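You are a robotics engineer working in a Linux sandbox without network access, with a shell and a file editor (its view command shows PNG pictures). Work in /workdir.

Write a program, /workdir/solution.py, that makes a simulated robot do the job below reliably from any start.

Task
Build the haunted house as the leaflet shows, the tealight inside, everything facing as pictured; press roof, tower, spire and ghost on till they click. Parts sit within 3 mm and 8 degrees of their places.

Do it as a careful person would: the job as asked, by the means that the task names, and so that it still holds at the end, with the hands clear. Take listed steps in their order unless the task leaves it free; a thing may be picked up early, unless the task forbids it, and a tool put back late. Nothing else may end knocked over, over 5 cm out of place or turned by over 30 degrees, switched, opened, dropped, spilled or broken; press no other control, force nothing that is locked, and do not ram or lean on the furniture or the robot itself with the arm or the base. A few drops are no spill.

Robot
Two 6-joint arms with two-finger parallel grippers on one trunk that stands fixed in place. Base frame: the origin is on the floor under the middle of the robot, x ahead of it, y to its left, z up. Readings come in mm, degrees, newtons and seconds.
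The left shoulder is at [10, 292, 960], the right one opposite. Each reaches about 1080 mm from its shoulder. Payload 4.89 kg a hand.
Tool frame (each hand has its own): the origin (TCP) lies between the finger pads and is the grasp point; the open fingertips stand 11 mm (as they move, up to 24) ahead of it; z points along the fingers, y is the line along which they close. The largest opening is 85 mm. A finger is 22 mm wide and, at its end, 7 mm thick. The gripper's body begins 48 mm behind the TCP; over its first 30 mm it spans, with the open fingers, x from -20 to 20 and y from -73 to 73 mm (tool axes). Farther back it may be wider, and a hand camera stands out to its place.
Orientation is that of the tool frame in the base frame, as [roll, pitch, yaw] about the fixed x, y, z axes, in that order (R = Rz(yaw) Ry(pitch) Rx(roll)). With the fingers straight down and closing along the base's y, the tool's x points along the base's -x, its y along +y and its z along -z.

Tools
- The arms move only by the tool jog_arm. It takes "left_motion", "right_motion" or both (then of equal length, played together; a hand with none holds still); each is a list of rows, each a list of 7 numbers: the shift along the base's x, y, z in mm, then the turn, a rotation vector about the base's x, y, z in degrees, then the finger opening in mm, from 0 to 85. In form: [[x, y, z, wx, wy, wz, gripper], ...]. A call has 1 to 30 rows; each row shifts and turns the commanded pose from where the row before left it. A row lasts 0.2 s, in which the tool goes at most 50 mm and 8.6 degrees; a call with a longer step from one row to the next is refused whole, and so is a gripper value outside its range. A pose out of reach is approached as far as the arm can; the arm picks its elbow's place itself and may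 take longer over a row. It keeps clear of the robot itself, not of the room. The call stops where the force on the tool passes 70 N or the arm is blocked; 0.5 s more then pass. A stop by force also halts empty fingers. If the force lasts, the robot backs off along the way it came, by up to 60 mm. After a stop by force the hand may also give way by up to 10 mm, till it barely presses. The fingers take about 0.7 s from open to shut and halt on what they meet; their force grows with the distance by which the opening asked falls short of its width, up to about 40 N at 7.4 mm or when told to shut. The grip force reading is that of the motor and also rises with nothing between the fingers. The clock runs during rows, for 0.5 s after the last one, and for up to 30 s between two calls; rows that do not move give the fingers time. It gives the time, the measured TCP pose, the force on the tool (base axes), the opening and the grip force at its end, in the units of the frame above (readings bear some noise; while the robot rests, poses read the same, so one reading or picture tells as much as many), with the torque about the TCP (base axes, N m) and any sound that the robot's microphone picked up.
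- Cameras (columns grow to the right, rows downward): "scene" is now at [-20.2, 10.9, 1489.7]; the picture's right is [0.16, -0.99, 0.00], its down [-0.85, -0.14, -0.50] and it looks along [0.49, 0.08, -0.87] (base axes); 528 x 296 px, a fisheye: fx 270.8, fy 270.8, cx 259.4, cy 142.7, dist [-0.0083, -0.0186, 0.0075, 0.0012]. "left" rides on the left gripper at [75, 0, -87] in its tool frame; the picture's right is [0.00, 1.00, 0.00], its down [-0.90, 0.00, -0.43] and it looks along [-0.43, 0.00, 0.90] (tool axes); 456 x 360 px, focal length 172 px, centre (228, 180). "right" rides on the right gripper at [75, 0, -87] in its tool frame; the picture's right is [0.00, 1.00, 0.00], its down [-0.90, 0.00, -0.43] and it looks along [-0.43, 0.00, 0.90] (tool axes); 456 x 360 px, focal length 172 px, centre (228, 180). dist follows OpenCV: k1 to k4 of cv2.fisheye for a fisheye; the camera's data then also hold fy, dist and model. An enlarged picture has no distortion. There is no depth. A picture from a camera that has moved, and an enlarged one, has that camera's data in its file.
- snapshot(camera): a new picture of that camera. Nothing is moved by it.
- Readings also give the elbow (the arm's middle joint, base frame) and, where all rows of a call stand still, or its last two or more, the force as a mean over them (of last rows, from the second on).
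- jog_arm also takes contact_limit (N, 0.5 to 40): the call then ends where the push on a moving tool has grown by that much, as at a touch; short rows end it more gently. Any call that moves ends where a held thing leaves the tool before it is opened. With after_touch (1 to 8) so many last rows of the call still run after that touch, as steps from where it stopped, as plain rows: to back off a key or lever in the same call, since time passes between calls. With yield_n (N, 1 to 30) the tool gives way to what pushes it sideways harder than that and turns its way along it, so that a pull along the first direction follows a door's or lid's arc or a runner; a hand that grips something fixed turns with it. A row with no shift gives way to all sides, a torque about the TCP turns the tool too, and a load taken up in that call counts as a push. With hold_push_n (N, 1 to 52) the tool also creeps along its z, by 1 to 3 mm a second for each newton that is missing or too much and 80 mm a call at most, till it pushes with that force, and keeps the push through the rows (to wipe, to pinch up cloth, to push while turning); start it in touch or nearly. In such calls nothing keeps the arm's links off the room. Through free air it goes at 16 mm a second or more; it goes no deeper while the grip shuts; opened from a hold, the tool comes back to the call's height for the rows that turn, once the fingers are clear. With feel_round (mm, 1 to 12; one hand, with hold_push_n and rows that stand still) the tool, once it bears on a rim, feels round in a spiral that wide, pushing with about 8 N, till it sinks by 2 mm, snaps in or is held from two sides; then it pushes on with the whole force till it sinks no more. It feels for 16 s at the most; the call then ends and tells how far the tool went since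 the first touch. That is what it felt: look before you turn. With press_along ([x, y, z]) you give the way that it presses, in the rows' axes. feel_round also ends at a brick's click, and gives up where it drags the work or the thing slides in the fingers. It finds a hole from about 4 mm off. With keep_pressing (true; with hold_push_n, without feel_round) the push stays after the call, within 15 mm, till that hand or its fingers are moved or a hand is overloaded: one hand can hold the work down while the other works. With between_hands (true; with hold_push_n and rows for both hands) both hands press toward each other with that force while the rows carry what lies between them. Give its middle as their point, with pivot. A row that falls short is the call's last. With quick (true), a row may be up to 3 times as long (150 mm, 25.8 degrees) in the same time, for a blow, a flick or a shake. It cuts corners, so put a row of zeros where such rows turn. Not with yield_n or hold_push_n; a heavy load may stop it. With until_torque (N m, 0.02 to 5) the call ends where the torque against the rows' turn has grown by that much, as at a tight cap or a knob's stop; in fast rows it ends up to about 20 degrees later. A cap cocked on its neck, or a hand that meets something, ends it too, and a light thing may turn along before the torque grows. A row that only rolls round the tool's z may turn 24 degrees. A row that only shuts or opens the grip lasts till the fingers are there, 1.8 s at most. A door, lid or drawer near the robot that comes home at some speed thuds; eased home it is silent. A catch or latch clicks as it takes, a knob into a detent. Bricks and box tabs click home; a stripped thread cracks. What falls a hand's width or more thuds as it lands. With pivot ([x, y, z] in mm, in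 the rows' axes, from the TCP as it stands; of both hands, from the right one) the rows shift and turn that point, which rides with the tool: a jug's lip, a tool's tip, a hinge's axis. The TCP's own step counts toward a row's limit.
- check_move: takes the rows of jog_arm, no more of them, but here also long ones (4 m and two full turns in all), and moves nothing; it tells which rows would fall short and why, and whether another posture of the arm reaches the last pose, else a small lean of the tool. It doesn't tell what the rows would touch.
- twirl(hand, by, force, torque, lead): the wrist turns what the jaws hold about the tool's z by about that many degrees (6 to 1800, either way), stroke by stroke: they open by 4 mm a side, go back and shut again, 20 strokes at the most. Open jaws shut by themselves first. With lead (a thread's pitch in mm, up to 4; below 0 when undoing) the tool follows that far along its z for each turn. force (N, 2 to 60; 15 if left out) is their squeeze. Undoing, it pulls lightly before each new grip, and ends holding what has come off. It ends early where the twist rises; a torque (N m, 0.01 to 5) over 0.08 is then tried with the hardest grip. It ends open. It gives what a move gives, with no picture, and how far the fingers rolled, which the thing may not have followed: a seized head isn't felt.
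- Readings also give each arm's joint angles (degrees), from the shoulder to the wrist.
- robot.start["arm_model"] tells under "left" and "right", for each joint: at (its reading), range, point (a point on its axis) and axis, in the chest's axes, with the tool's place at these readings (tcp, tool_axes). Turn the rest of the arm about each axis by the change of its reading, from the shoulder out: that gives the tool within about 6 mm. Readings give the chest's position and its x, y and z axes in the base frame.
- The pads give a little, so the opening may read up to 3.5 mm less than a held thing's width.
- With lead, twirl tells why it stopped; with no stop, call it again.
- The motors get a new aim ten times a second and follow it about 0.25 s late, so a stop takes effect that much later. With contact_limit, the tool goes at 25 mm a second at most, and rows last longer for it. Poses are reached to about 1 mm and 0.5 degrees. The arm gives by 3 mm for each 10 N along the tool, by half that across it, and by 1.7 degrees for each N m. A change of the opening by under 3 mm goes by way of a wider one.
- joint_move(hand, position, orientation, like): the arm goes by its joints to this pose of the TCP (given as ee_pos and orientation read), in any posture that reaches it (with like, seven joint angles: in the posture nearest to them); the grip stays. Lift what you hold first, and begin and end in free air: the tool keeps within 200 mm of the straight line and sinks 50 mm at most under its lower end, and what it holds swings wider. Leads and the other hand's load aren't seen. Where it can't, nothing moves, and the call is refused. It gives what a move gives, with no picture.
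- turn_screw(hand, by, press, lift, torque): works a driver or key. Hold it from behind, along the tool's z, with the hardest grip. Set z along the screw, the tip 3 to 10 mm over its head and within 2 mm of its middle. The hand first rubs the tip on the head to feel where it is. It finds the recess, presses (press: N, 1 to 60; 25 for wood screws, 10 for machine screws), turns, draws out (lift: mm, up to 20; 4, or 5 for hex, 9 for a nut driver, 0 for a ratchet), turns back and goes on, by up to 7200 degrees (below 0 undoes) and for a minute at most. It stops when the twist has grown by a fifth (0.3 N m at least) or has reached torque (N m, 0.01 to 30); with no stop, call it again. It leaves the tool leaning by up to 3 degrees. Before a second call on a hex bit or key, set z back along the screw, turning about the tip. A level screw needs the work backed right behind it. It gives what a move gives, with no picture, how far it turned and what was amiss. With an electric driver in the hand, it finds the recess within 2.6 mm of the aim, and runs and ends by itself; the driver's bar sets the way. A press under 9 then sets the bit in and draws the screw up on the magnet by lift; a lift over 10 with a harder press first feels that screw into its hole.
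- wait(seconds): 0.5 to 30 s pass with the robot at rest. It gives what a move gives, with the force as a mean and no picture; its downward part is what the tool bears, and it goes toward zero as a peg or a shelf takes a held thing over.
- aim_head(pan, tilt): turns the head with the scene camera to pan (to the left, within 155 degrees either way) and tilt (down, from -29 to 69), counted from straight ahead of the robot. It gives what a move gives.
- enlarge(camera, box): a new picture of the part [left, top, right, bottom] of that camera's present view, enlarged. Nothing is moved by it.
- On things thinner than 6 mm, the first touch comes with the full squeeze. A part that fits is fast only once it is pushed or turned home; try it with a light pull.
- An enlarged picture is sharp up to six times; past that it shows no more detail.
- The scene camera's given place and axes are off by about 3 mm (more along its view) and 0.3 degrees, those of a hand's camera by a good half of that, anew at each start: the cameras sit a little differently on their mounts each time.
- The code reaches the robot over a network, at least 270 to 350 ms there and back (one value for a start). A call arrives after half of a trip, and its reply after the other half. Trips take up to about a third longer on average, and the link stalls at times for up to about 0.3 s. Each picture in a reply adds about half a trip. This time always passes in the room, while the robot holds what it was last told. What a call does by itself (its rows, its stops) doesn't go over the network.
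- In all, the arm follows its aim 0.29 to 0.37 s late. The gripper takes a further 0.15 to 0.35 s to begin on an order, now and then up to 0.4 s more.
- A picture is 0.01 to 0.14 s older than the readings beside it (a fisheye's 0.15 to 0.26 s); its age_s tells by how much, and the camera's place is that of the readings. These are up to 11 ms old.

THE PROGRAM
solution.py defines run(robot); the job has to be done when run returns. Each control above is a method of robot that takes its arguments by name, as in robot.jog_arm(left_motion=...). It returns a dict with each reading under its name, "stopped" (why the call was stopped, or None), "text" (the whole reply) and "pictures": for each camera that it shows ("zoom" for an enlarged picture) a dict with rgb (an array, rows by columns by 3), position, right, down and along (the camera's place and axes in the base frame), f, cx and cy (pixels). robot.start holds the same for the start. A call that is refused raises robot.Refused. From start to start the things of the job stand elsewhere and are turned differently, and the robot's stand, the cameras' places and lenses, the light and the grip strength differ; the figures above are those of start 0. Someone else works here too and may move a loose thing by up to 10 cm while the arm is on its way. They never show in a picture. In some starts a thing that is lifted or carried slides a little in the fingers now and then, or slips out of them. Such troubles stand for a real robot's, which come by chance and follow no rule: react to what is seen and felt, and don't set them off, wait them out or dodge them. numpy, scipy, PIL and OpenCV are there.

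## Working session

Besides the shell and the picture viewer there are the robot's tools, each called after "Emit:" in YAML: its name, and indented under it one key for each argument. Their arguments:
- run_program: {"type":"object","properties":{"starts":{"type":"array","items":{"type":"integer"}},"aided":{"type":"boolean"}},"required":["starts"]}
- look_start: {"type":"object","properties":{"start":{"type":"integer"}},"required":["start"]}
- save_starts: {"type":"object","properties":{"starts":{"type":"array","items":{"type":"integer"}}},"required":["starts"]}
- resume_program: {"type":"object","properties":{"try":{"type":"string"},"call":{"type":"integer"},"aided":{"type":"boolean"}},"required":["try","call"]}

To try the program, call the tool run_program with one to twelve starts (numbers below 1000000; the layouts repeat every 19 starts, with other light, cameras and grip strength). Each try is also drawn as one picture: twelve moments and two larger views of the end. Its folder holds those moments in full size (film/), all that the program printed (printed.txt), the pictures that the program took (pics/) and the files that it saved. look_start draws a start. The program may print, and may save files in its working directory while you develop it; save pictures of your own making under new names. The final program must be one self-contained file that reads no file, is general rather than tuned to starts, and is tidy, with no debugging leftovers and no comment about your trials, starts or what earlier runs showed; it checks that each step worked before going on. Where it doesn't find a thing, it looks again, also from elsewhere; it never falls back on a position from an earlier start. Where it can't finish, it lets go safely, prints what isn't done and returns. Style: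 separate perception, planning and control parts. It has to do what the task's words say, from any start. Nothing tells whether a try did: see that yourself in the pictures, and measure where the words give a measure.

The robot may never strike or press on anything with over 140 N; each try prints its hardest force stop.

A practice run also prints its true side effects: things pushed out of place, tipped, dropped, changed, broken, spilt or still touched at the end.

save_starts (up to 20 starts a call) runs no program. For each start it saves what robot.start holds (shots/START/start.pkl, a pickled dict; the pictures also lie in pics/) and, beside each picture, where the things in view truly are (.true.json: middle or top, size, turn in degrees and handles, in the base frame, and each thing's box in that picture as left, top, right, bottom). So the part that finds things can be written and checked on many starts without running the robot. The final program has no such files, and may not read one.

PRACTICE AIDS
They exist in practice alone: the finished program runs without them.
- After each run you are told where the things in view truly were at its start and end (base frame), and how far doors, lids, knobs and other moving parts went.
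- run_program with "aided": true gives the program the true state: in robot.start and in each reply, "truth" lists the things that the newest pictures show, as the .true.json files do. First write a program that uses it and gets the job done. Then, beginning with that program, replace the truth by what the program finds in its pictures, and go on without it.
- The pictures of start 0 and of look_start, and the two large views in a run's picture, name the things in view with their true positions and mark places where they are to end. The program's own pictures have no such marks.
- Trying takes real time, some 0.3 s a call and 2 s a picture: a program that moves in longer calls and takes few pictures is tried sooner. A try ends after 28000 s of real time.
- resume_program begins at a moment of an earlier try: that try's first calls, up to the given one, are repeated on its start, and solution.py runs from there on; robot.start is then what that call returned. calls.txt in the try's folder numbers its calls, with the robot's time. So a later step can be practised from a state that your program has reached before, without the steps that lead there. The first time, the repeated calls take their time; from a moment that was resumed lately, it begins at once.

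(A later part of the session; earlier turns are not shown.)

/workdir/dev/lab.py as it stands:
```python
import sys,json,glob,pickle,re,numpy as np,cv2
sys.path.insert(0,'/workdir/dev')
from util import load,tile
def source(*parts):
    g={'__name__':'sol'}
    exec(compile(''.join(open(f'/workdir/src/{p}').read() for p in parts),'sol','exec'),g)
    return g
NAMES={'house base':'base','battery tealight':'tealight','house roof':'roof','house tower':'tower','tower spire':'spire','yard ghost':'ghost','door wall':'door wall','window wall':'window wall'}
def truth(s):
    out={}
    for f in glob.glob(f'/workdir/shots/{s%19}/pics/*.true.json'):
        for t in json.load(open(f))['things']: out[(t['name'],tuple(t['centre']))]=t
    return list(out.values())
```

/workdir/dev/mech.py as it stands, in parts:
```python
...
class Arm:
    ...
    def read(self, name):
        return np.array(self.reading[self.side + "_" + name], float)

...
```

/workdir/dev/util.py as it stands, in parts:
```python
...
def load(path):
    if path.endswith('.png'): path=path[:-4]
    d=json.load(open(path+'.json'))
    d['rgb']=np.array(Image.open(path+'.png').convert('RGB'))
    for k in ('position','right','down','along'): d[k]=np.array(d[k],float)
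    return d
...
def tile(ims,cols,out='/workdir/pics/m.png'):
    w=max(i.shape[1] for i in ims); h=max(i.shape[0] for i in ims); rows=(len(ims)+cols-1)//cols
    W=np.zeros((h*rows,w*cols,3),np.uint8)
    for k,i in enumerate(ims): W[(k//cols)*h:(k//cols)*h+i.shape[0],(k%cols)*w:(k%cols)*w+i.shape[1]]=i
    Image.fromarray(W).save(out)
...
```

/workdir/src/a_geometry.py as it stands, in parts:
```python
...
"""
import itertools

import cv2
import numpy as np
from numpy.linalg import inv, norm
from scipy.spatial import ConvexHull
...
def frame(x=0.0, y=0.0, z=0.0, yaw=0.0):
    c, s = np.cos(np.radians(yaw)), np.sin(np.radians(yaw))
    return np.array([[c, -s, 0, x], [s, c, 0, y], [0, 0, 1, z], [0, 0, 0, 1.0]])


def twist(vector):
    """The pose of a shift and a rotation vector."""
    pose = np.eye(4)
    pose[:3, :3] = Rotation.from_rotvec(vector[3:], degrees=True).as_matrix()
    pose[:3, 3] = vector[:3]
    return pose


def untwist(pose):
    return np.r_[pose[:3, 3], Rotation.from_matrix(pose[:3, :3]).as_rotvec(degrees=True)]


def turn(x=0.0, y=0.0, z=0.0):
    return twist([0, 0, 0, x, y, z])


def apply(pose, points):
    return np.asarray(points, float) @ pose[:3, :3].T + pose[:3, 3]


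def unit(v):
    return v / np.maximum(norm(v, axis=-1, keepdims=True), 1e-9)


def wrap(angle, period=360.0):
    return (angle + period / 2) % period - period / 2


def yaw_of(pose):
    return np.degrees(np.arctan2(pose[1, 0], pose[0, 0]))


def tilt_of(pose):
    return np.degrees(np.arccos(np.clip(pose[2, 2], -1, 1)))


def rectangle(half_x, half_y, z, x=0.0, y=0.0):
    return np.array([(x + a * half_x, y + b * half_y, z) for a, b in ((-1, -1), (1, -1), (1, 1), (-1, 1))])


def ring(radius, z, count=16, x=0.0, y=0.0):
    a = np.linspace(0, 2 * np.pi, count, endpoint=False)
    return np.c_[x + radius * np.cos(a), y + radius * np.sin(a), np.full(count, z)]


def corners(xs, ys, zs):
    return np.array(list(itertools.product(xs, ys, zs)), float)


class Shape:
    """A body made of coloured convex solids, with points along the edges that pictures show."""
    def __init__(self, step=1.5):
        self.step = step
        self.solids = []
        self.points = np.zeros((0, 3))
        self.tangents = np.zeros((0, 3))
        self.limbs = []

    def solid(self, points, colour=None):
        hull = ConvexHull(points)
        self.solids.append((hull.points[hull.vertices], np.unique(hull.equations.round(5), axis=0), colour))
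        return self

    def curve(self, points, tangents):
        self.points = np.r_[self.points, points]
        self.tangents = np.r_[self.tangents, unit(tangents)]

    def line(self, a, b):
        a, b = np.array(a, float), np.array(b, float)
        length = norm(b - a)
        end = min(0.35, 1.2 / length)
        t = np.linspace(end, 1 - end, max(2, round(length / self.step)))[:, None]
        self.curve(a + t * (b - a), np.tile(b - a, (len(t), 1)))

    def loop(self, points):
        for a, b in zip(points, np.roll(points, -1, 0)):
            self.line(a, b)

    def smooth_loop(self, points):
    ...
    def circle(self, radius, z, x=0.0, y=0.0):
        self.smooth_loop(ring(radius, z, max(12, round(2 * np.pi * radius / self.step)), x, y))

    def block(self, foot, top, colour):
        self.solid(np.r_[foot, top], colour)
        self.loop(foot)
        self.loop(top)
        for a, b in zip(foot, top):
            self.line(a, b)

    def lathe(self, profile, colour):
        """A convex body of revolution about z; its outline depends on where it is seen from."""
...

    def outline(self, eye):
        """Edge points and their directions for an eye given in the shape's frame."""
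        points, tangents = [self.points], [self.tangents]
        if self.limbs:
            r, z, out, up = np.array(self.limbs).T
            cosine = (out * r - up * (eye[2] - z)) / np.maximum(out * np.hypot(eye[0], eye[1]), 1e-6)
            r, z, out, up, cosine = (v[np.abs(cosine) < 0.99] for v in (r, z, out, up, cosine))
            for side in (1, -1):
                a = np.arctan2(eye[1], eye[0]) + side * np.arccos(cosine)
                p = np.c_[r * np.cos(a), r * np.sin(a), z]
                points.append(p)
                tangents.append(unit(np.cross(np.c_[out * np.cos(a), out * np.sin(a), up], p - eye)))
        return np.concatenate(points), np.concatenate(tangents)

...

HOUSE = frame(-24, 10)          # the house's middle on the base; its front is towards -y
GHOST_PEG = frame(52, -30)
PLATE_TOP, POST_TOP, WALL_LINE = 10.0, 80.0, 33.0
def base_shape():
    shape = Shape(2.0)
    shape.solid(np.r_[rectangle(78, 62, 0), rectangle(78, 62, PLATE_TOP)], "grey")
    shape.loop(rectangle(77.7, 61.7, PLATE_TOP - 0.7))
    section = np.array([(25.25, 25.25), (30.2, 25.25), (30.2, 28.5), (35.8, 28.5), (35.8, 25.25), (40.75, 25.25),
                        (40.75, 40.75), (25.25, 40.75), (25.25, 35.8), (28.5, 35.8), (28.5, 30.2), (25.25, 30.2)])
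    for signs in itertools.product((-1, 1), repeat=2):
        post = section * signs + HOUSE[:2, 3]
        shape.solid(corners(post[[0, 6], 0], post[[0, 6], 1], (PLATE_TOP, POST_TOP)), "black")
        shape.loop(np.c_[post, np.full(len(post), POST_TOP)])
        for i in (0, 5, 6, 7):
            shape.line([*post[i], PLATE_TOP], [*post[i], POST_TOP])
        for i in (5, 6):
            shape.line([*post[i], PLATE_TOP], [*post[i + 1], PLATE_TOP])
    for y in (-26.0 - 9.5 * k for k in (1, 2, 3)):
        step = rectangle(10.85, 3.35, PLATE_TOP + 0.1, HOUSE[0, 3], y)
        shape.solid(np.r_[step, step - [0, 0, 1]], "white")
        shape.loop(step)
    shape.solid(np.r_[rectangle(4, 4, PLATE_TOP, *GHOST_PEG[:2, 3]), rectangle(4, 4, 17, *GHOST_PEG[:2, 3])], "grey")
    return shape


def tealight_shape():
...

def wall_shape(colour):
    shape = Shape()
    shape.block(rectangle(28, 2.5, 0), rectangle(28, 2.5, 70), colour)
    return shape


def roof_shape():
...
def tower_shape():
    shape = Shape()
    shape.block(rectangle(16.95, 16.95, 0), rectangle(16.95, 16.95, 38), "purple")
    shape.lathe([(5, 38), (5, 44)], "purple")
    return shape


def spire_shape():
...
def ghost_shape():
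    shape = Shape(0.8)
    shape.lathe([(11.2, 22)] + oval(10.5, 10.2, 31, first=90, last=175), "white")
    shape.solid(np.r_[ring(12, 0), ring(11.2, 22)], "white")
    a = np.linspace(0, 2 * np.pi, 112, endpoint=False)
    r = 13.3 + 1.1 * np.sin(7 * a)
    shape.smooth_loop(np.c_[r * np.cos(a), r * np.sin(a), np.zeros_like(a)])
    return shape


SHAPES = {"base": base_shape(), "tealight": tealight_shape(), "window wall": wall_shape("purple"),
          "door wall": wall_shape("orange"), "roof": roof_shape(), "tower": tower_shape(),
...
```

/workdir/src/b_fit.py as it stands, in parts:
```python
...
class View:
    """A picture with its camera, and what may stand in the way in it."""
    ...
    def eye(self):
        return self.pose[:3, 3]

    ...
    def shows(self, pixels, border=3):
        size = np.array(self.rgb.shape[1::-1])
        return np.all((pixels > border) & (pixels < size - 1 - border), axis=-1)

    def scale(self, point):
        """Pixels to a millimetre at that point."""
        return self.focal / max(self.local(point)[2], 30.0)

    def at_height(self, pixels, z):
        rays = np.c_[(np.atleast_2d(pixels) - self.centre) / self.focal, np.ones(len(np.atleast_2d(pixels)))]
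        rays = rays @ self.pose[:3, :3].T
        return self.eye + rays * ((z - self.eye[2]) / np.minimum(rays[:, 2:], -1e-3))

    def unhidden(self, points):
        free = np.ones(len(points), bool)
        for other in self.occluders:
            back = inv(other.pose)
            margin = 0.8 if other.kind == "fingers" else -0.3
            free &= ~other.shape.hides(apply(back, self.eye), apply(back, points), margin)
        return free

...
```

View /workdir/pics/m.png

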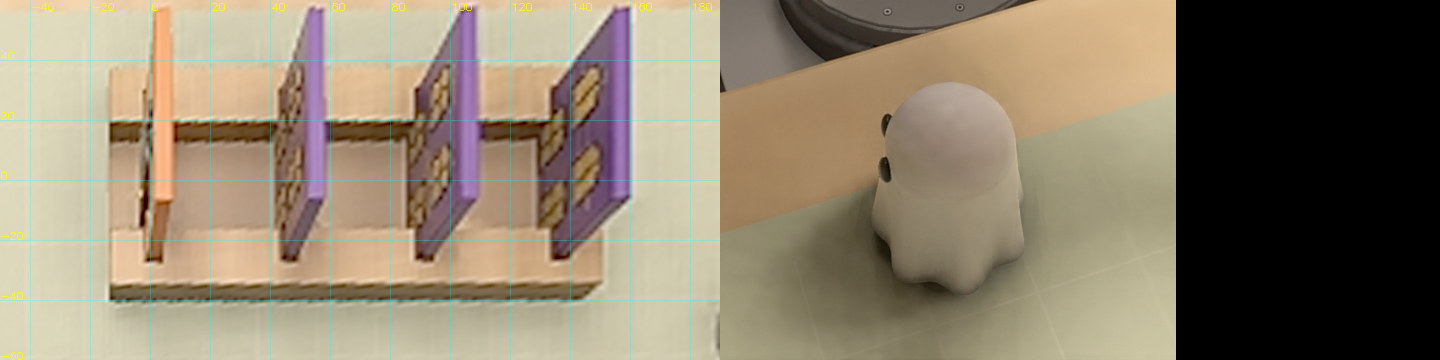

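```bash
cd /workdir && mkdir -p old && cp src/* old/ && python3 - <<'E'
s=open('src/a_geometry.py').read()
s=s.replace('''import itertools

import cv2''','''import itertools
from collections import namedtuple
from functools import lru_cache

import cv2''')
s=s.replace('''        self.solids = []
        self.points''','''        self.solids = []
        self.patches = []
        self.points''')
s=s.replace('''    def curve(self, points, tangents):''','''    def patch(self, outline, pose, colour):
        """A marking: its outline lies in the x-z plane of the pose and shows towards its -y."""
        points = apply(pose, np.insert(np.array(outline, float), 1, 0, axis=1))
        self.patches.append((points, -pose[:3, 1], colour))

    def curve(self, points, tangents):''')
s=s.replace("t = np.linspace(end, 1 - end, max(2, round(length / self.step)))[:, None]","t = np.linspace(end, 1 - end, max(least, round(length / self.step)))[:, None]")
s=s.replace("def line(self, a, b):","def line(self, a, b, least=2):")
s=s.replace('''    def loop(self, points):
        for a, b in zip(points, np.roll(points, -1, 0)):
            self.line(a, b)
''','''    def loop(self, points, least=2):
        for a, b in zip(points, np.roll(points, -1, 0)):
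            self.line(a, b, least)
''')
s=s.replace('''        self.loop(foot)
        self.loop(top)
''','''        self.loop(foot, 14)
        self.loop(top, 14)
''')
s=s.replace('''    def outline(self, eye):''','''    def skin(self, step):
        """Points all over the surface, about a step apart."""
        points = [self.vertices()]
        for vertices, _, _ in self.solids:
            for a, b, c in vertices[ConvexHull(vertices).simplices]:
                count = int(np.ceil(max(norm(b - a), norm(c - a), norm(c - b)) / step))
                i, j = np.triu_indices(count + 1)
                points.append(a + np.outer(i, b - a) / count + np.outer(j - i, c - a) / count)
        points = np.concatenate(points)
        spread = np.unique((points / (0.8 * step)).round(), axis=0, return_index=True)[1]
        return np.r_[self.vertices(), points[spread]]

    def coloured(self, eye):
        """The corner points and colours of what shows to the eye, in the order of painting."""
        return ([(points, colour) for points, _, colour in self.solids]
                + [(points, colour) for points, normal, colour in self.patches if (eye - points[0]) @ normal > 0])

    def outline(self, eye):''')
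s=s.replace('''HOUSE = frame(-24, 10) ''','''def arch(half_width, foot, top, x=0.0):
    a = np.linspace(0, np.pi, 7)
    return np.r_[[(x - half_width, foot), (x + half_width, foot)],
                 np.c_[x + half_width * np.cos(a), top - half_width * (1 - np.sin(a))]]


HOUSE = frame(-24, 10) ''')
s=s.replace('''        shape.solid(np.r_[step, step - [0, 0, 1]], "white")
        shape.loop(step)
''','''        shape.loop(step)
''')
s=s.replace('''def wall_shape(colour):
    shape = Shape()
    shape.block(rectangle(28, 2.5, 0), rectangle(28, 2.5, 70), colour)
    return shape
''','''def wall_shape(colour, markings):
    shape = Shape()
    shape.block(rectangle(28, 2.5, 0), rectangle(28, 2.5, 70), colour)
    for side, (outline, paint) in itertools.product((0, 180), markings):
        shape.patch(outline, frame(yaw=side) @ frame(y=-2.5), paint)
    return shape
''')
s=s.replace('''    shape.lathe([(5, 38), (5, 44)], "purple")
''','''    shape.lathe([(5, 38), (5, 44)], "purple")
    for side in range(0, 360, 90):
        shape.patch(arch(7.5, 9, 31), frame(yaw=side) @ frame(y=-17), "yellow")
''')
s=s.replace('''    shape = Shape(0.8)
    shape.lathe([(11.2, 22)]''','''    shape = Shape(0.6)
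    shape.lathe([(11.2, 22)]''')
s=s.replace('''np.zeros_like(a)])
    return shape
''','''np.zeros_like(a)])
    for side, radius, z in ((-23, 10.8, 31), (23, 10.8, 31), (0, 11.5, 22.5)):
        shape.patch(ring(1, 0, 8)[:, :2] * (2.0, 2.8), frame(yaw=side) @ frame(y=-radius, z=z), "black")
    return shape
''')
i=s.index('SHAPES = {')
s=s[:i]+'''def box_shape(xs, ys, zs, colour=None):
    return Shape().solid(corners(xs, ys, zs), colour)


Pinch = namedtuple("Pinch", "centre axis width depth")      # depth: how far the fingertips pass the centre
Kind = namedtuple("Kind", "shape colour spin pinches entry clicks")     # spin: the turn that leaves it alike


def pinches_round(z, width, depth, step):
    return [Pinch((0, 0, z), (np.cos(a), np.sin(a), 0), width, depth) for a in np.radians(np.arange(0, 180, step))]


WINDOWS = [(arch(6.5, foot, foot + 23, x), "yellow") for x in (-12, 12) for foot in (4.5, 33.5)]
DOOR = [(arch(12, 0, 38), "black"), (ring(7, 0, 8, y=52)[:, :2], "yellow")]
WALL_PINCHES = ([Pinch((x, 0, z), (0, 1, 0), 5, 10) for x, z in ((0, 60), (-18, 50), (18, 50), (0, 10))]
                + [Pinch((0, 0, z), (1, 0, 0), 56, 6) for z in (40, 60, 15)] + [Pinch((0, 0, 35), (0, 0, 1), 70, 6)])
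KINDS = {
    "base": Kind(base_shape(), "grey", 360, [], 0, False),
    "roof": Kind(roof_shape(), "black", 90, pinches_round(42.5, 44, 6, 90), 6, True),
    "window wall": Kind(wall_shape("purple", WINDOWS), "purple", 180, WALL_PINCHES, 70, False),
    "door wall": Kind(wall_shape("orange", DOOR), "orange", 180, WALL_PINCHES, 70, False),
    "spire": Kind(spire_shape(), "black", 15, pinches_round(5.5, 47.5, 4, 15), 7, True),
    "tower": Kind(tower_shape(), "purple", 90, pinches_round(24, 34, 12, 90), 8, True),
    "tealight": Kind(tealight_shape(), "white", 15, pinches_round(12, 37.5, 6, 15), 3, False),
    "ghost": Kind(ghost_shape(), "white", 360, pinches_round(18, 25, 8, 10), 7, True),
}
RACK = box_shape((-37, 37), (-15, 151), (-3, 17), "wood")       # about the foot of its first wall
RACK_WALLS = [(name, frame(y=45 * i)) for i, name in enumerate(["door wall"] + 3 * ["window wall"])]


def wall_seat(side):
    return HOUSE @ frame(yaw=side) @ frame(0, -WALL_LINE, PLATE_TOP)


LEAFLET = [("tealight", HOUSE @ frame(z=PLATE_TOP)),            # its steps, with each part's seat on the base
           ("window wall", wall_seat(90)), ("window wall", wall_seat(180)), ("window wall", wall_seat(270)),
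           ("door wall", wall_seat(0)), ("roof", HOUSE @ frame(z=74)), ("tower", HOUSE @ frame(z=123)),
           ("spire", HOUSE @ frame(z=161)), ("ghost", GHOST_PEG @ frame(z=PLATE_TOP))]


class Thing:
    def __init__(self, name, pose, shape=None):
        self.name, self.pose, self.kind = name, pose, KINDS.get(name)
        self.shape = shape or self.kind.shape
        points = self.shape.vertices()
        self.centre = (points.min(0) + points.max(0)) / 2
        self.radius = norm(points - self.centre, axis=1).max()

    @property
    def middle(self):
        return apply(self.pose, self.centre)

    @property
    def vertices(self):
        return apply(self.pose, self.shape.vertices())

    def at(self, pose):
        return Thing(self.name, pose, self.shape)


def merged(name, things, pose):
    """One thing made of the solids and markings of several."""
    shape = Shape()
    for thing in things:
        local = inv(pose) @ thing.pose
        for points, _, colour in thing.shape.solids:
            shape.solid(apply(local, points), colour)
        shape.patches += [(apply(local, points), local[:3, :3] @ normal, colour)
                          for points, normal, colour in thing.shape.patches]
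    return Thing(name, pose, shape)


DOWN = turn(y=180)              # the tool with its fingers down and its camera towards the robot
CAMERA_MOUNT = np.array([[0, -0.90278, -0.43011, 75], [1, 0, 0, 0], [0, -0.43011, 0.90278, -87], [0, 0, 0, 1]])
OPEN = 85.0


def fingertip(opening):
    """How far the fingertips stand ahead of the TCP; they move on an arc."""
    return np.sqrt(57.15 ** 2 - (opening / 2 - 6.5) ** 2) - 32.7


def finger_shape(opening):
    """Both fingers with their links and the palm, in the tool frame."""
    shape, tip, half = Shape(), fingertip(opening), opening / 2
    for side in (1, -1):
        flip = [1, side, 1]
        shape.solid(corners((-11, 11), (half, half + 7), (tip, tip - 37)) * flip)
        shape.solid(corners((-8, 8), (half, half + 14), (tip - 6, tip - 37)) * flip)
        shape.solid(np.r_[corners((-19, 19), (half + 1, half + 14), (tip - 37,)),
                          corners((-14, 14), (half + 32,), (tip - 39, tip - 50)),
                          corners((-20, 20), (5, 45 + half / 2), (-70,))] * flip)
    return shape.solid(corners((-20, 20), (-38, 38), (-48, -102)))


@lru_cache(None)
def hand_points(opening):
    """Points all over the hand: fingers, body, plug, and the camera on its stalk."""
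    shape = finger_shape(opening)
    shape.solid(np.r_[ring(38, -102), ring(38, -150)])
    shape.solid(corners((-30, -56), (-17, 17), (-83, -120)))
    shape.solid(apply(CAMERA_MOUNT, corners((-14, 14), (-14, 14), (0, -27))))
    shape.solid(np.r_[corners((36,), (-5, 5), (-115, -126)), corners((70,), (-5, 5), (-102, -112))])
    return shape.skin(6.0)
'''
open('src/a_geometry.py','w').write(s)
s=open('src/b_fit.py').read()
s=s.replace('margin = 0.8 if other.kind == "fingers"','margin = 0.8 if other.name == "fingers"')
s=s.replace('''    def at_height(self, pixels, z):
        rays = np.c_[(np.atleast_2d(pixels) - self.centre) / self.focal, np.ones(len(np.atleast_2d(pixels)))]
        rays = rays @ self.pose[:3, :3].T
        return self.eye + rays * ((z - self.eye[2]) / np.minimum(rays[:, 2:], -1e-3))
''','''    def rays(self, pixels):
        return unit(np.insert((np.asarray(pixels) - self.centre) / self.focal, 2, 1, axis=-1) @ self.pose[:3, :3].T)

    def at_height(self, pixels, z):
        rays = self.rays(pixels)
        return self.eye + rays * ((z - self.eye[2]) / np.minimum(rays[..., 2:], -1e-3))
''')
open('src/b_fit.py','w').write(s)
E
cat > src/c_colour.py <<'E'


# Log red/green and log blue/green of each hue under white light, and the log brightness of the grounds.
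HUES = {"mat": (0.05, -0.26), "wood": (0.26, -0.39), "blue": (-0.32, 0.15), "neutral": (0.13, -0.10),
        "purple": (0.38, 0.40), "orange": (0.62, -0.72), "yellow": (0.25, -0.85)}
GROUNDS = {"mat": 0.0, "wood": -0.1, "blue": -0.44}
COLOURS = [None, "grey", "black", "white", "purple", "orange", "yellow", "wood"]


def hues_of(image):
    """A mask for each hue, and each pixel's log brightness against the ground around it."""
    logs = np.log(image + 2)
    chroma = logs[..., [0, 2]] - logs[..., 1:2]
    table = np.array(list(HUES.values()), np.float32)
    nearest = norm(chroma[..., None, :] - table, axis=-1).argmin(-1)
    if np.mean(nearest == 0) > 0.05:
        chroma = chroma - np.clip(np.median(chroma[nearest == 0], axis=0) - table[0], -0.06, 0.06)
        nearest = norm(chroma[..., None, :] - table, axis=-1).argmin(-1)
    hues = {name: nearest == i for i, name in enumerate(HUES)}
    light = logs[..., 1] - sum(offset * hues[name] for name, offset in GROUNDS.items())
    ground = (sum(hues[name] for name in GROUNDS) * (light > np.percentile(light, 90) - 1.0)).astype(np.float32)
    size = (image.shape[1] // 4 | 1,) * 2
    near = cv2.blur(ground, size)
    overall = (light * ground).sum() / ground.sum() if ground.any() else np.percentile(light, 80)
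    return hues, logs[..., 1] - (cv2.blur((light * ground).astype(np.float32), size) + 0.02 * overall) / (near + 0.02)


class Bench:
    """The work table: the green mat on it, the room's wall beside it and the leaflet behind."""

    MAT = np.array([370.0, 460.0])
    TO_FRONT, TO_WALL, TO_LEFT = 215.0, 348.0, 400.0        # from the mat's middle
    CELL = 4.0

    def __init__(self, middle=(640.0, -280.0), height=740.0):
        self.middle, self.height = np.array(middle), height
        self.leaflet = frame(self.middle[0] + self.MAT[0] / 2 + 15, self.middle[1], height)
        self.clutter = []

    def fixtures(self):
        """The wall and the leaflet, which leans back from its foot."""
        wall = box_shape((-1500, 1500), (-self.TO_WALL - 50, -self.TO_WALL), (-100, 1500))
        leaflet = Shape().solid(np.r_[corners((0, 300), (-350, 450), (0,)), corners((170, 300), (-350, 450), (270,))])
        return [Thing("wall", frame(*self.middle, self.height), wall), Thing("leaflet", self.leaflet, leaflet)]

    def on_mat(self, points):
        return np.all(np.abs(points[..., :2] - self.middle) < self.MAT / 2 - 3, axis=-1)

    def in_reach(self, points):
        """Which points lie in the part of the table where the kit's parts may be."""
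        x, y = np.moveaxis(points[..., :2] - self.middle, -1, 0)
        before_leaflet = (points - self.leaflet[:3, 3]) @ self.leaflet[:3, 0] < 0
        return (x > -self.TO_FRONT) & (y > -self.TO_WALL - 60) & (y < self.TO_LEFT) & before_leaflet

    def plan(self, views, known=()):
        """A grid of points on the table, and for each hue where the views show it there."""
        steps = np.arange(-560, 560, self.CELL)
        grid = np.stack(np.meshgrid(self.middle[0] + steps, self.middle[1] + steps, self.height, indexing="ij"), -1)
        grid = grid[:, :, 0]
        maps, steepest = {name: np.zeros(grid.shape[:2], bool) for name in HUES}, np.zeros(grid.shape[:2])
        for view in views:
            pixels = view.pixels(grid)
            column, row = np.moveaxis(pixels.round().astype(int).clip(0, np.array(view.rgb.shape[1::-1]) - 1), -1, 0)
            free = cv2.dilate(cover(view, view.occluders + list(known)), np.ones((9, 9))) == 0
            steep = unit(view.eye - grid)[..., 2] * view.shows(pixels) * free[row, column]
            for name, mask in hues_of(view.image)[0].items():
                maps[name] = np.where(steep > steepest, mask[row, column], maps[name])
            steepest = np.maximum(steep, steepest)
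        return grid, maps

    def find_mat(self, views):
        """Sets the bench where the views show the mat; tells whether they show enough of it."""
        grid, maps = self.plan(views)
        votes = maps["mat"].astype(np.float32) - maps["wood"] - maps["blue"]
        size = tuple((self.MAT[::-1] / self.CELL).astype(int) | 1)
        share = cv2.blur(votes, size, borderType=cv2.BORDER_CONSTANT)
        if share.max() < 0.25:
            return False
        self.__init__(grid.reshape(-1, 3)[share.argmax(), :2], self.height)
        return True

    def find_leaflet(self, views):
        """Its foot is the line behind the mat where wood gives way to paper."""
        grid, maps = self.plan(views)
        votes = maps["neutral"].astype(float) - maps["wood"] - maps["mat"]
        near = np.abs(grid - self.leaflet[:3, 3]) < (150, 200, 1)
        points, votes = grid[near.all(-1)], votes[near.all(-1)]

        def contrast(foot):
            behind = (points - foot[:3, 3]) @ foot[:3, 0]
            return votes @ (np.sign(behind) * (np.abs(behind) < 16))

        feet = [self.leaflet @ frame(x, yaw=yaw) for x in range(-12, 120, 4) for yaw in range(-12, 13, 2)]
        foot = max(feet, key=contrast)
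        if contrast(foot) > 150:
            self.leaflet = foot @ frame(-3)

    def find_clutter(self, views, known):
        """The other kit's things on the blue mat, each taken to be as high as it is long."""
        grid, maps = self.plan(views, known)
        blue = cv2.morphologyEx((maps["blue"] & self.in_reach(grid)).astype(np.uint8), cv2.MORPH_OPEN, np.ones((2, 2)))
        self.clutter = []
        if blue.any():
            x, y, width, height = cv2.boundingRect(blue)
            other = np.zeros_like(blue)
            other[y + 2:y + height - 2, x + 2:x + width] = 1
            other &= np.any([mask for name, mask in maps.items() if name != "blue"], axis=0)
            count, labels = cv2.connectedComponents(cv2.morphologyEx(other, cv2.MORPH_OPEN, np.ones((3, 3))))
            for points in (grid[labels == i] for i in range(1, count)):
                top = min(78.0, np.ptp(points, axis=0).max())
                self.clutter.append(Thing("clutter", np.eye(4), Shape().solid(np.r_[points, points + [0, 0, top]])))


def paint(canvas, view, shape, pose, shrink=1.0, corner=(0, 0)):
    for points, colour in shape.coloured(apply(inv(pose), view.eye)):
        pixels = (view.pixels(apply(pose, points)) + 0.5) * shrink - 0.5 - corner
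        hull = cv2.convexHull((8 * pixels.clip(-1e4, 1e4)).astype(np.int32))
        cv2.fillConvexPoly(canvas, hull, 1 + COLOURS.index(colour), cv2.LINE_8, 3)


def cover(view, things, shrink=1.0):
    """The things as the view would show them: for each pixel 1 + the number of its colour, else 0."""
    canvas = np.zeros(np.round(np.array(view.rgb.shape[:2]) * shrink).astype(int), np.uint8)
    for thing in sorted(things, key=lambda thing: (thing.name not in ("base", "rack"), -norm(thing.middle - view.eye))):
        paint(canvas, view, thing.shape, thing.pose, shrink)
    return canvas


class Evidence:
    """How each pixel of a view speaks for (1) or against (-1) each colour, known things set aside."""

    def __init__(self, view, bench, known=(), detail=1.2):
        self.view = view
        self.shrink = min(1.0, detail / view.scale(view.at_height(np.array(view.rgb.shape[1::-1]) / 2, bench.height)))
        hidden = cv2.dilate(cover(view, view.occluders[-1:], self.shrink), np.ones((5, 5))) > 0
        expected = cover(view, known, self.shrink)
        hues, light = hues_of(cv2.resize(view.image, hidden.shape[::-1], interpolation=cv2.INTER_AREA))
        self.pixels = (np.indices(hidden.shape)[::-1].transpose(1, 2, 0) + 0.5) / self.shrink - 0.5
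        ground = view.at_height(self.pixels, bench.height)
        hidden |= ~bench.in_reach(ground)
        neutral, dark = hues["neutral"], light < -0.95
        masks = [np.ones_like(hidden), neutral & (light > -0.8) & (light < -0.1),
                 neutral & (light < -0.6) | dark & ~hues["purple"] & ~hues["blue"] & ~hues["orange"],
                 neutral & (light > -0.55), hues["purple"], hues["orange"] | hues["wood"] & bench.on_mat(ground),
                 hues["yellow"] | hues["orange"] | hues["wood"] & bench.on_mat(ground), hues["wood"]]
        explained = np.zeros_like(hidden)
        for number, mask in enumerate(masks, 1):
            explained |= mask & (cv2.dilate((expected == number).astype(np.uint8), np.ones((5, 5))) > 0)
        flat = expected == 1 + COLOURS.index("grey")
        against = np.where(explained & ~flat, -0.1, -1.0)
        weights = [np.where(mask & ~explained, 1.0, against) * ~hidden for mask in masks]
        self.weights = np.pad(np.array([0 * against] + weights, np.float32), ((0, 0), (1, 1), (1, 1)))

    def window(self, shape, pose, border=1):
        """The shape painted on a small canvas, and the rows and columns of the weights under it."""
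        pixels = self.view.pixels(apply(pose, shape.vertices())).clip(-500, 1000) * self.shrink
        low, high = pixels.min(0).astype(int) - border - 1, pixels.max(0).astype(int) + border + 2
        canvas = np.zeros((high - low)[::-1], np.uint8)
        paint(canvas, self.view, shape, pose, self.shrink, low)
        columns, rows = (np.arange(a + 1, b + 1).clip(0, size - 1)
                         for a, b, size in zip(low, high, self.weights.shape[:0:-1]))
        return canvas, rows[:, None], columns

    def score(self, shape, pose):
        return self.weights[self.window(shape, pose)].sum()

    def match(self, thing):
        """1 if the thing fills its outline and its colour ends there; 0 or less if it isn't there."""
        canvas, rows, columns = self.window(thing.shape, thing.pose, 8)
        inside = (canvas > 0).astype(np.uint8)
        rim = cv2.dilate(inside, np.ones((13, 13))) > cv2.dilate(inside, np.ones((3, 3)))
        beyond = self.weights[1 + COLOURS.index(thing.kind.colour), rows, columns][rim] > 0
        return (self.weights[canvas, rows, columns].sum() - beyond.sum()) / inside.sum()

    def spots(self, thing, height, count=3):
        """Points at that height where the view has most of the thing's colour, with its share."""
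        colour = np.maximum(self.weights[1 + COLOURS.index(thing.kind.colour), 1:-1, 1:-1], 0)
        middle = self.view.at_height(self.pixels[len(colour) // 2, colour.shape[1] // 2], height)
        radius = 0.6 * thing.radius * self.view.scale(middle) * self.shrink
        share, found = cv2.GaussianBlur(colour, (0, 0), 0.6 * radius), []
        while len(found) < count and share.max() > 0.08:
            row, column = np.unravel_index(share.argmax(), share.shape)
            found.append((share.max(), self.view.at_height(self.pixels[row, column], height)))
            cv2.circle(share, (int(column), int(row)), int(2 * radius), 0, -1)
        return found


def climb(evidences, thing, free, step):
    """Shifts and turns the thing in the free directions till its colours meet the pictures' best."""
    def score(pose):
        return sum(evidence.score(thing.shape, pose) for evidence in evidences)

    pose, best = thing.pose, score(thing.pose)
    while step > 0.4:
        before = best
        for axis, sign in itertools.product(free, (1, -1)):
            move = np.eye(6)[axis] * sign * (step if axis < 3 else np.degrees(1.3 * step / thing.radius))
            pivot = frame(*apply(pose, thing.centre))
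            moved = pivot @ twist(move) @ inv(pivot) @ pose
            if (value := score(moved)) > best:
                pose, best = moved, value
        if best == before:
            step /= 2
    return best, thing.at(pose)


def best_of(evidences, guesses, free, step, tries):
    guesses = sorted(guesses, key=lambda thing: -sum(e.score(thing.shape, thing.pose) for e in evidences))
    return max((climb(evidences, thing, free, step) for thing in guesses[:tries]), key=lambda found: found[0])[1]


def find_standing(evidences, thing, foot):
    """The thing, upright with its foot at that height, where it best meets a view; and how well."""
    found = [(-1.0, thing)]
    free = (0, 1, 5) if thing.kind.spin > 15 else (0, 1)
    yaws = np.arange(0, thing.kind.spin if thing.name != "ghost" else 1, 15)
    for evidence in evidences:
        spots = evidence.spots(thing, foot + 0.5 * thing.centre[2])
        for _, (x, y, _) in (spot for spot in spots if spot[0] > 0.4 * spots[0][0]):
            guesses = [thing.at(frame(x, y, foot, yaw) @ frame(*-thing.centre[:2])) for yaw in yaws]
            best = best_of([evidence], guesses, free, thing.radius / 6, 1 + len(yaws) // 5)
            found.append((evidence.match(best), best))
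    return max(found, key=lambda pair: pair[0])


def find_lying(evidences, thing, foot):
    """The thing in any attitude, from close views that look at it from different sides."""
    spots = [(evidence.view.eye, spot[1]) for evidence in evidences for spot in evidence.spots(thing, foot, 1)]
    if len(spots) < 2:
        return -1.0, thing
    across = [np.eye(3) - np.outer(unit(spot - eye), unit(spot - eye)) for eye, spot in spots]
    middle = np.linalg.solve(sum(across), sum(plane @ eye for plane, (eye, _) in zip(across, spots)))
    spins = np.arange(0, thing.kind.spin if thing.name != "ghost" else 1, 22.5)
    turns = [frame(yaw=yaw) @ turn(x=tilt) @ frame(yaw=spin) for tilt in np.arange(0, 181, 22.5) for spin in spins
             for yaw in np.linspace(0, 360, max(1, round(18 * np.sin(np.radians(tilt)))), endpoint=False)]
    guesses = [thing.at(frame(*middle) @ turned @ frame(*-thing.centre)) for turned in turns]
    best = best_of(evidences, guesses, range(6), thing.radius / 8, 14)
    return np.mean([evidence.match(best) for evidence in evidences]), best
E
cat > dev/t1.py <<'E'
from lab import *
import time
globals().update(source('a_geometry.py','b_fit.py','c_colour.py'))
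def mk(path):
    v=View(load(path)); tool=v.given@inv(CAMERA_MOUNT); v.occluders=[Thing('fingers',tool,finger_shape(85))]; return v
ims=[]
for s in (1,2,3,6,12,15,16,18):
    t0=time.time()
    T=truth(s); w=[t for t in T if t['name']=='door wall'][0]['centre']; mc=np.array([w[0]+29,w[1]-162])
    views=[mk(f'/workdir/runs/009_start{s}/pics/{n}_zoom.png') for n in ('006','007')]
    wide=mk(glob.glob(f'/workdir/runs/009_start{s}/pics/00[34]_right.png')[0])
    b=Bench(); ok=b.find_mat(views); b.find_leaflet([wide])
    print(s,'mat',ok,b.middle-mc,'leaflet',(b.leaflet[:2,3]-b.middle).round(),round(yaw_of(b.leaflet)))
    known=[]
    rack=merged('window wall',[Thing(n,p) for n,p in RACK_WALLS],np.eye(4)); rack.kind=rack.kind._replace(spin=360)
    for n in ('base','rack','roof','spire','tower','tealight','ghost'):
        ev=[Evidence(v,b,known) for v in views]
        if n=='rack':
            known+=[Thing('rack',frame(*w[:2],743,-90),RACK)]+[Thing(k,frame(*w[:2],743,-90)@p) for k,p in RACK_WALLS]
            print('   walls',[round(max(e.match(k) for e in ev),2) for k in known[-4:]],end=''); continue
        q,th=find_standing(ev,Thing(n,np.eye(4)),740)
        t=[t for t in T if NAMES.get(t['name'])==n][0]
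        print(f' {n} {q:.2f} {norm(th.pose[:2,3]-t["centre"][:2]):.0f}mm {wrap(yaw_of(th.pose)-t["yaw"],th.kind.spin):.0f}',end=';')
        known.append(th)
    b.find_clutter(views,known)
    print('\n   clutter',[(c.middle.round().tolist(),round(c.radius)) for c in b.clutter],round(time.time()-t0,1))
    if s in (1,12,18,15):
        for v in views[:1]+views[1:]*(s==15)*0:
            e=Evidence(v,b); W=e.weights[:,1:-1,1:-1]>0; im=v.rgb//3
            for k,c in ((4,(255,255,255)),(2,(120,120,120)),(3,(0,0,255)),(5,(200,0,255)),(7,(255,255,0)),(6,(255,100,0))): im[W[k]]=c
            im[W[2]&W[4]]=(180,180,180)
            ims.append(im[::-1,::-1])
tile(ims,4)
E
cd dev && python3 t1.py
```

```text
1 mat True [-1.  2.] leaflet [245.   0.] -2
 base 0.78 2mm -0;   walls [np.float64(-0.17), np.float64(-0.14), np.float64(-0.18), np.float64(-0.14)] roof 0.86 3mm 1; spire 0.76 3mm 2; tower 0.50 6mm -6; tealight 0.88 4mm -7; ghost 0.60 4mm -150;
   clutter [([632.0, 84.0, 760.0], 29), ([794.0, 98.0, 779.0], 100)] 5.0
2 mat True [4. 0.] leaflet [265.   0.] -2
 base 0.76 2mm 1;   walls [np.float64(-0.21), np.float64(0.14), np.float64(0.17), np.float64(0.38)] roof 0.89 4mm 1; spire 0.82 1mm -3; tower -1.00 1031mm -36; tealight 0.08 395mm 4; ghost 0.45 298mm -109;
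   clutter [([686.0, 32.0, 760.0], 29), ([848.0, 46.0, 779.0], 101)] 4.1
3 mat True [ 4. -2.] leaflet [253.  -0.] 2
 base 0.81 2mm 1;   walls [np.float64(-0.23), np.float64(-0.12), np.float64(-0.06), np.float64(0.07)] roof 0.78 2mm -1; spire 0.69 2mm 2; tower 0.52 1mm 3; tealight 0.57 2mm 5; ghost 0.29 5mm 69;
   clutter [([484.0, 80.0, 760.0], 29), ([478.0, 144.0, 746.0], 9), ([646.0, 94.0, 779.0], 100)] 4.5
6 mat True [ 8. -2.] leaflet [245.  -0.] 8
 base 0.81 4mm -1;   walls [np.float64(-0.23), np.float64(0.05), np.float64(0.03), np.float64(0.19)] roof 0.76 6mm 1; spire 0.65 4mm 4; tower 0.20 18mm 43; tealight 0.54 5mm -4; ghost 0.60 2mm -127;
   clutter [([688.0, 80.0, 760.0], 29), ([682.0, 144.0, 746.0], 9), ([850.0, 94.0, 779.0], 100)] 4.8
12 mat True [ 2. -4.] leaflet [257.   0.] -2
 base 0.83 1mm -1;   walls [np.float64(-0.13), np.float64(0.16), np.float64(0.13), np.float64(0.15)] roof 0.47 5mm 1; spire 0.60 2mm 0; tower 0.67 1mm -1; tealight 0.92 1mm 6; ghost 0.95 1mm 108;
   clutter [([636.0, 36.0, 760.0], 29), ([800.0, 46.0, 779.0], 99)] 4.0
15 mat True [ 4. -6.] leaflet [205.  -0.] 2
 base 0.86 3mm 0;   walls [np.float64(-0.21), np.float64(0.1), np.float64(0.16), np.float64(0.29)] roof 0.84 6mm 1; spire 0.79 3mm -3; tower 0.76 5mm -0; tealight 0.50 3mm -4; ghost 0.59 6mm -74;
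   clutter [([588.0, 80.0, 760.0], 29), ([748.0, 92.0, 779.0], 100)] 4.3
16 mat True [ 5. -2.] leaflet [245.   0.] -2
 base 0.57 3mm 0;   walls [np.float64(-0.23), np.float64(0.08), np.float64(0.13), np.float64(0.29)] roof 0.83 2mm -0; spire 0.75 1mm 1; tower 0.83 1mm -1; tealight 0.78 2mm -3; ghost 0.86 1mm -165;
   clutter [([486.0, -20.0, 760.0], 30), ([648.0, -6.0, 779.0], 98)] 4.5
18 mat True [ 4. -2.] leaflet [221.   0.] -2
 base 0.76 2mm 0;   walls [np.float64(-0.21), np.float64(0.11), np.float64(0.15), np.float64(0.33)] roof 0.82 1mm -3; spire 0.80 2mm 4; tower 0.67 0mm -1; tealight 0.73 1mm 5; ghost 0.82 0mm -146;
   clutter [([384.0, 80.0, 760.0], 29), ([382.0, 144.0, 746.0], 9), ([548.0, 94.0, 779.0], 101)] 4.5
```

View /workdir/pics/m.png

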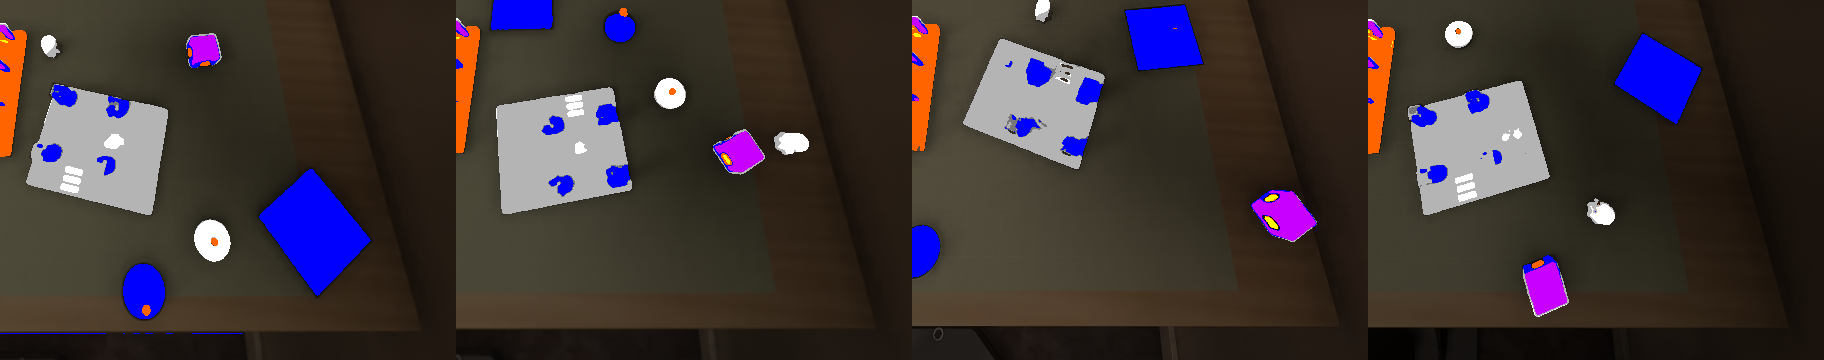

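```bash
cd /workdir && cat > src/d_plan.py <<'E'


# ======================================================================================
# Planning
# ======================================================================================


class Reach:
    """Where an arm's links lie for a pose of its tool."""

    def __init__(self, start, side):
        model = start["arm_model"][side]
        joints = np.array(model["point"]) + start["chest position"]
        tcp, along = np.add(model["tcp"], start["chest position"]), np.array(model["tool_axes"][2])
        sideways = np.array(model["axis"][1])
        self.shoulder = joints[0]
        self.upper_arm, self.forearm = (norm(np.cross(joints[b] - joints[a], sideways)) for a, b in ((1, 3), (3, 4)))
        self.offset, self.wrist_offset = ((joints[5] - joints[i]) @ sideways for i in (0, 4))
        self.hand_length = (tcp - joints[5]) @ along
        self.wrist_link = norm(tcp - self.hand_length * along - joints[5])

    def bearing(self, tool):
        """The direction of the plane in which the arm folds."""
        x, y, _ = apply(tool, [0, 0, -self.hand_length]) - self.shoulder
        return np.degrees(np.arctan2(y, x) - np.arcsin(np.clip(self.offset / np.hypot(x, y), -1, 1)))

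    def split(self, tool):
        """The tool's position, its lean as a rotation vector, and its heading within the wrist's range."""
        lean = unit(np.cross([0, 0, -1], tool[:3, 2])) * tilt_of(tool @ DOWN)
        bearing = self.bearing(tool)
        return np.r_[tool[:3, 3], lean[:2], bearing + wrap(yaw_of(turn(*-lean) @ tool @ DOWN) - bearing)]

    def between(self, start, goal, fractions):
        a, b = self.split(start), self.split(goal)
        return [tool_pose(*(a + t * (b - a))) for t in fractions]

    def length(self, start, goal, shift, angle):
        """How many steps of that shift and angle the way takes."""
        change = self.split(goal) - self.split(start)
        return max(norm(change[:3]) / shift, (norm(change[3:5]) + abs(change[5])) / angle)

    def effort(self, tool):
        """Grows as the tool leans and as the wrist turns away from the middle of its range."""
        return tilt_of(tool @ DOWN) / 10 + (abs(self.split(tool)[5] - self.bearing(tool)) / 120) ** 2

    def links(self, tool):
        """Middles and radii of balls that cover wrist and forearm; None if the pose is out of reach."""
        out, sideways, up = frame(yaw=self.bearing(tool))[:3, :3].T
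        along = tool[:3, 2]
        wrist = apply(tool, [0, 0, -self.hand_length])
        link = unit(np.cross(along, sideways))
        knuckle = wrist - self.wrist_link * link
        end = knuckle - self.wrist_offset * sideways
        ahead, above = (end - self.shoulder) @ out, (end - self.shoulder) @ up
        span = np.hypot(ahead, above)
        roll = np.degrees(np.arccos(np.clip(-link @ tool[:3, 0], -1, 1)))
        if not 150 < span < 0.975 * (self.upper_arm + self.forearm) or roll > 165:
            return None
        rise = np.arctan2(above, ahead) + np.arccos((span ** 2 + self.upper_arm ** 2 - self.forearm ** 2)
                                                    / (2 * span * self.upper_arm))
        elbow = self.shoulder + self.upper_arm * (np.cos(rise) * out + np.sin(rise) * up)
        middles = np.r_[np.linspace(end - 26 * sideways, knuckle + 15 * sideways, 5), np.linspace(end, elbow, 9),
                        np.linspace(knuckle - 15 * link, wrist + 15 * link, 4),
                        np.linspace(wrist - 20 * along, wrist + 90 * along, 4)]
        return middles, np.r_[np.full(5, 43), np.linspace(45, 60, 9), np.full(8, 43)]


def tool_pose(x, y, z, lean_x=0.0, lean_y=0.0, heading=0.0):
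    return frame(x, y, z) @ turn(lean_x, lean_y) @ frame(yaw=heading) @ DOWN
E
cat src/a_geometry.py src/d_plan.py > solution.py; cat >> solution.py <<'E'

def run(robot):
    import pickle
    r=robot.jog_arm(right_motion=[[10,25,0,0,0,0,85]]*5+[[0,0,0,0,0,0,85]],left_motion=[[-15,45,5,0,0,0,85]]*6)
    cur=frame(*r['right_ee_pos'])@DOWN
    R=Reach(robot.start,'right'); rng=np.random.default_rng(1); out=[]
    while len(out)<330:
        a=rng.uniform(0,6.283); m=rng.choice([0,15,30,45,60])
        T=tool_pose(rng.uniform(260,620),rng.uniform(-620,0),rng.choice([770,770,850,1000,1150]),m*np.cos(a),m*np.sin(a),rng.uniform(-160,120))
        if norm((apply(T,[0,0,-242])-R.shoulder)[:2])>430 or norm((apply(T,[0,0,-242])-R.shoulder)[:2])<150: continue
        P=R.between(cur,T,np.linspace(0,1,5))
        rows=[[*(b[:3,3]-a[:3,3]),*untwist(b@inv(a))[3:],85] for a,b in zip(P,P[1:])]
        c=robot.check_move(right_motion=[[float(v) for v in x] for x in rows])
        out.append((T,{k:v for k,v in c.items() if k!='pictures'}))
    pickle.dump((robot.start['arm_model'],out),open('chk.pkl','wb'))
    print(out[0][1])
E
```

```text
(no output)
```

Emit:
run_program:
  starts: [18]
  aided: true

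```text
start 18: the program ran to its end; ended at 116 s after 331 calls; force stops 0; side effects: none; picture: runs/012_start18/film.png
truly, at the start (base frame, mm): house base middle [437.0, -247.0, 780.0], turned -75.0 degrees; door wall middle [439.0, -88.0, 778.0], turned -90.0 degrees; window wall middle [484.0, -88.0, 778.0], turned -90.0 degrees; window wall middle [529.0, -88.0, 778.0], turned -90.0 degrees; window wall middle [574.0, -88.0, 778.0], turned -90.0 degrees; battery tealight middle [580.0, -218.0, 757.0], turned 145.0 degrees; house roof middle [522.0, -494.0, 768.0], turned 145.0 degrees; house tower middle [299.0, -322.0, 762.0], turned 109.0 degrees; tower spire middle [396.0, -7.0, 770.0], turned -34.0 degrees; yard ghost middle [363.0, -392.0, 761.0], turned 146.0 degrees; grave cross middle [586.0, 64.0, 779.0], turned -90.0 degrees; picket fence middle [531.0, 64.0, 766.0], turned -90.0 degrees; gravestone middle [586.0, 140.0, 776.0], turned -90.0 degrees; toy candle middle [488.0, 102.0, 770.0], turned -90.0 degrees; picket fence middle [531.0, 140.0, 766.0], turned -90.0 degrees; grinning pumpkin middle [386.0, 72.0, 755.0], turned -76.0 degrees
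truly, at the end (base frame, mm): house base middle [437.0, -247.0, 780.0], turned -75.0 degrees; door wall middle [439.0, -88.0, 778.0], turned -90.0 degrees; window wall middle [484.0, -88.0, 778.0], turned -90.0 degrees; window wall middle [529.0, -88.0, 778.0], turned -90.0 degrees; window wall middle [574.0, -88.0, 778.0], turned -90.0 degrees; battery tealight middle [580.0, -218.0, 757.0], turned 145.0 degrees; house roof middle [522.0, -494.0, 768.0], turned 145.0 degrees; house tower middle [299.0, -322.0, 762.0], turned 109.0 degrees; tower spire middle [396.0, -7.0, 770.0], turned -34.0 degrees; yard ghost middle [363.0, -392.0, 761.0], turned 146.0 degrees; graveyard plinth middle [501.0, 307.0, 771.0], turned -90.0 degrees; raven middle [360.0, 234.0, 757.0], turned -102.0 degrees; picket fence middle [531.0, 140.0, 766.0], turned -90.0 degrees; gravestone middle [586.0, 140.0, 776.0], turned -90.0 degrees; top hat middle [381.0, 157.0, 753.0], turned -90.0 degrees; arm bone middle [565.0, 455.0, 768.0], turned 180.0 degrees
{'stopped': None, 'text': 'every row is in reach', 'every row is in reach': '', 'truth': [{'name': 'house base', 'centre': [437.0, -247.0, 780.0], 'size': [156.0, 124.0, 80.0], 'yaw': -75.0, 'tilt': 0, 'foot_top_z': [740.0, 820.0]}, {'name': 'door wall', 'centre': [439.0, -88.0, 778.0], 'size': [56.0, 8.0, 70.0], 'yaw': -90.0, 'tilt': 0, 'foot_top_z': [743.0, 813.0]}, {'name': 'window wall', 'centre': [484.0, -88.0, 778.0], 'size': [56.0, 5.0, 70.0], 'yaw': -90.0, 'tilt': 0, 'foot_top_z': [743.0, 813.0]}, {'name': 'window wall', 'centre': [529.0, -88.0, 778.0], 'size': [56.0, 5.0, 70.0], 'yaw': -90.0, 'tilt': 0, 'foot_top_z': [743.0, 813.0]}, {'name': 'window wall', 'centre': [574.0, -88.0, 778.0], 'size': [56.0, 5.0, 70.0], 'yaw': -90.0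, 'tilt': 0, 'foot_top_z': [743.0, 813.0]}, {'name': 'battery tealight', 'centre': [580.0, -218.0, 757.0], 'size': [38.0, 38.0, 34.0], 'yaw': 145.0, 'tilt': 0, 'foot_top_z': [740.0, 774.0]}, {'name': 'house roof', 'centre': [522.0, -494.0, 768.0], 'size': [92.0, 92.0, 57.0], 'yaw': 145.0, 'tilt': 0, 'foot_top_z': [740.0, 797.0]}, {'name': 'house tower', 'centre': [299.0, -322.0, 762.0], 'size': [34.0, 34.0, 45.0], 'yaw': 109.0, 'tilt': 0, 'foot_top_z': [740.0, 785.0]}, {'name': 'tower spire', 'centre': [396.0, -7.0, 770.0], 'size': [48.0, 48.0, 60.0], 'yaw': -34.0, 'tilt': 0, 'foot_top_z': [740.0, 800.0]}, {'name': 'yard ghost', 'centre': [363.0, -392.0, 761.0], 'size': [29.0, 29.0, 41.0], 'yaw': 146.0, 'tilt': 0, 'foot_top_z': [740.0, 781.0]}, {'name': 'graveyard plinth', 'centre': [501.0, 307.0, 771.0], 'size': [190.0, 130.0, 62.0], 'yaw': -90.0, 'tilt': 0, 'foot_top_z': [740.0, 802.0]}, {'name': 'raven', 'centre': [360.0, 234.0, 757.0], 'size': [32.0, 16.0, 35.0], 'yaw': -102.0, 'tilt': 0, 'foot_top_z': [740.0, 775.0]}, {'name': 'picket fence', 'centre': [531.0, 140.0, 766.0], 'size': [48.0, 6.0, 46.0], 'yaw': -90.0, 'tilt': 0, 'foot_top_z': [743.0, 789.0]}, {'name': 'gravestone', 'centre': [586.0, 140.0, 776.0], 'size': [38.0, 8.0, 67.0], 'yaw': -90.0, 'tilt': 0, 'foot_top_z': [743.0, 810.0]}, {'name': 'top hat', 'centre': [381.0, 157.0, 753.0], 'size': [38.0, 38.0, 27.0], 'yaw': -90.0, 'tilt': 0, 'foot_top_z': [740.0, 767.0]}, {'name': 'arm bone', 'centre': [565.0, 455.0, 768.0], 'size': [60.0, 8.0, 44.0], 'yaw': 180.0, 'tilt': 4, 'foot_top_z': [744.0, 792.0]}]}
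```

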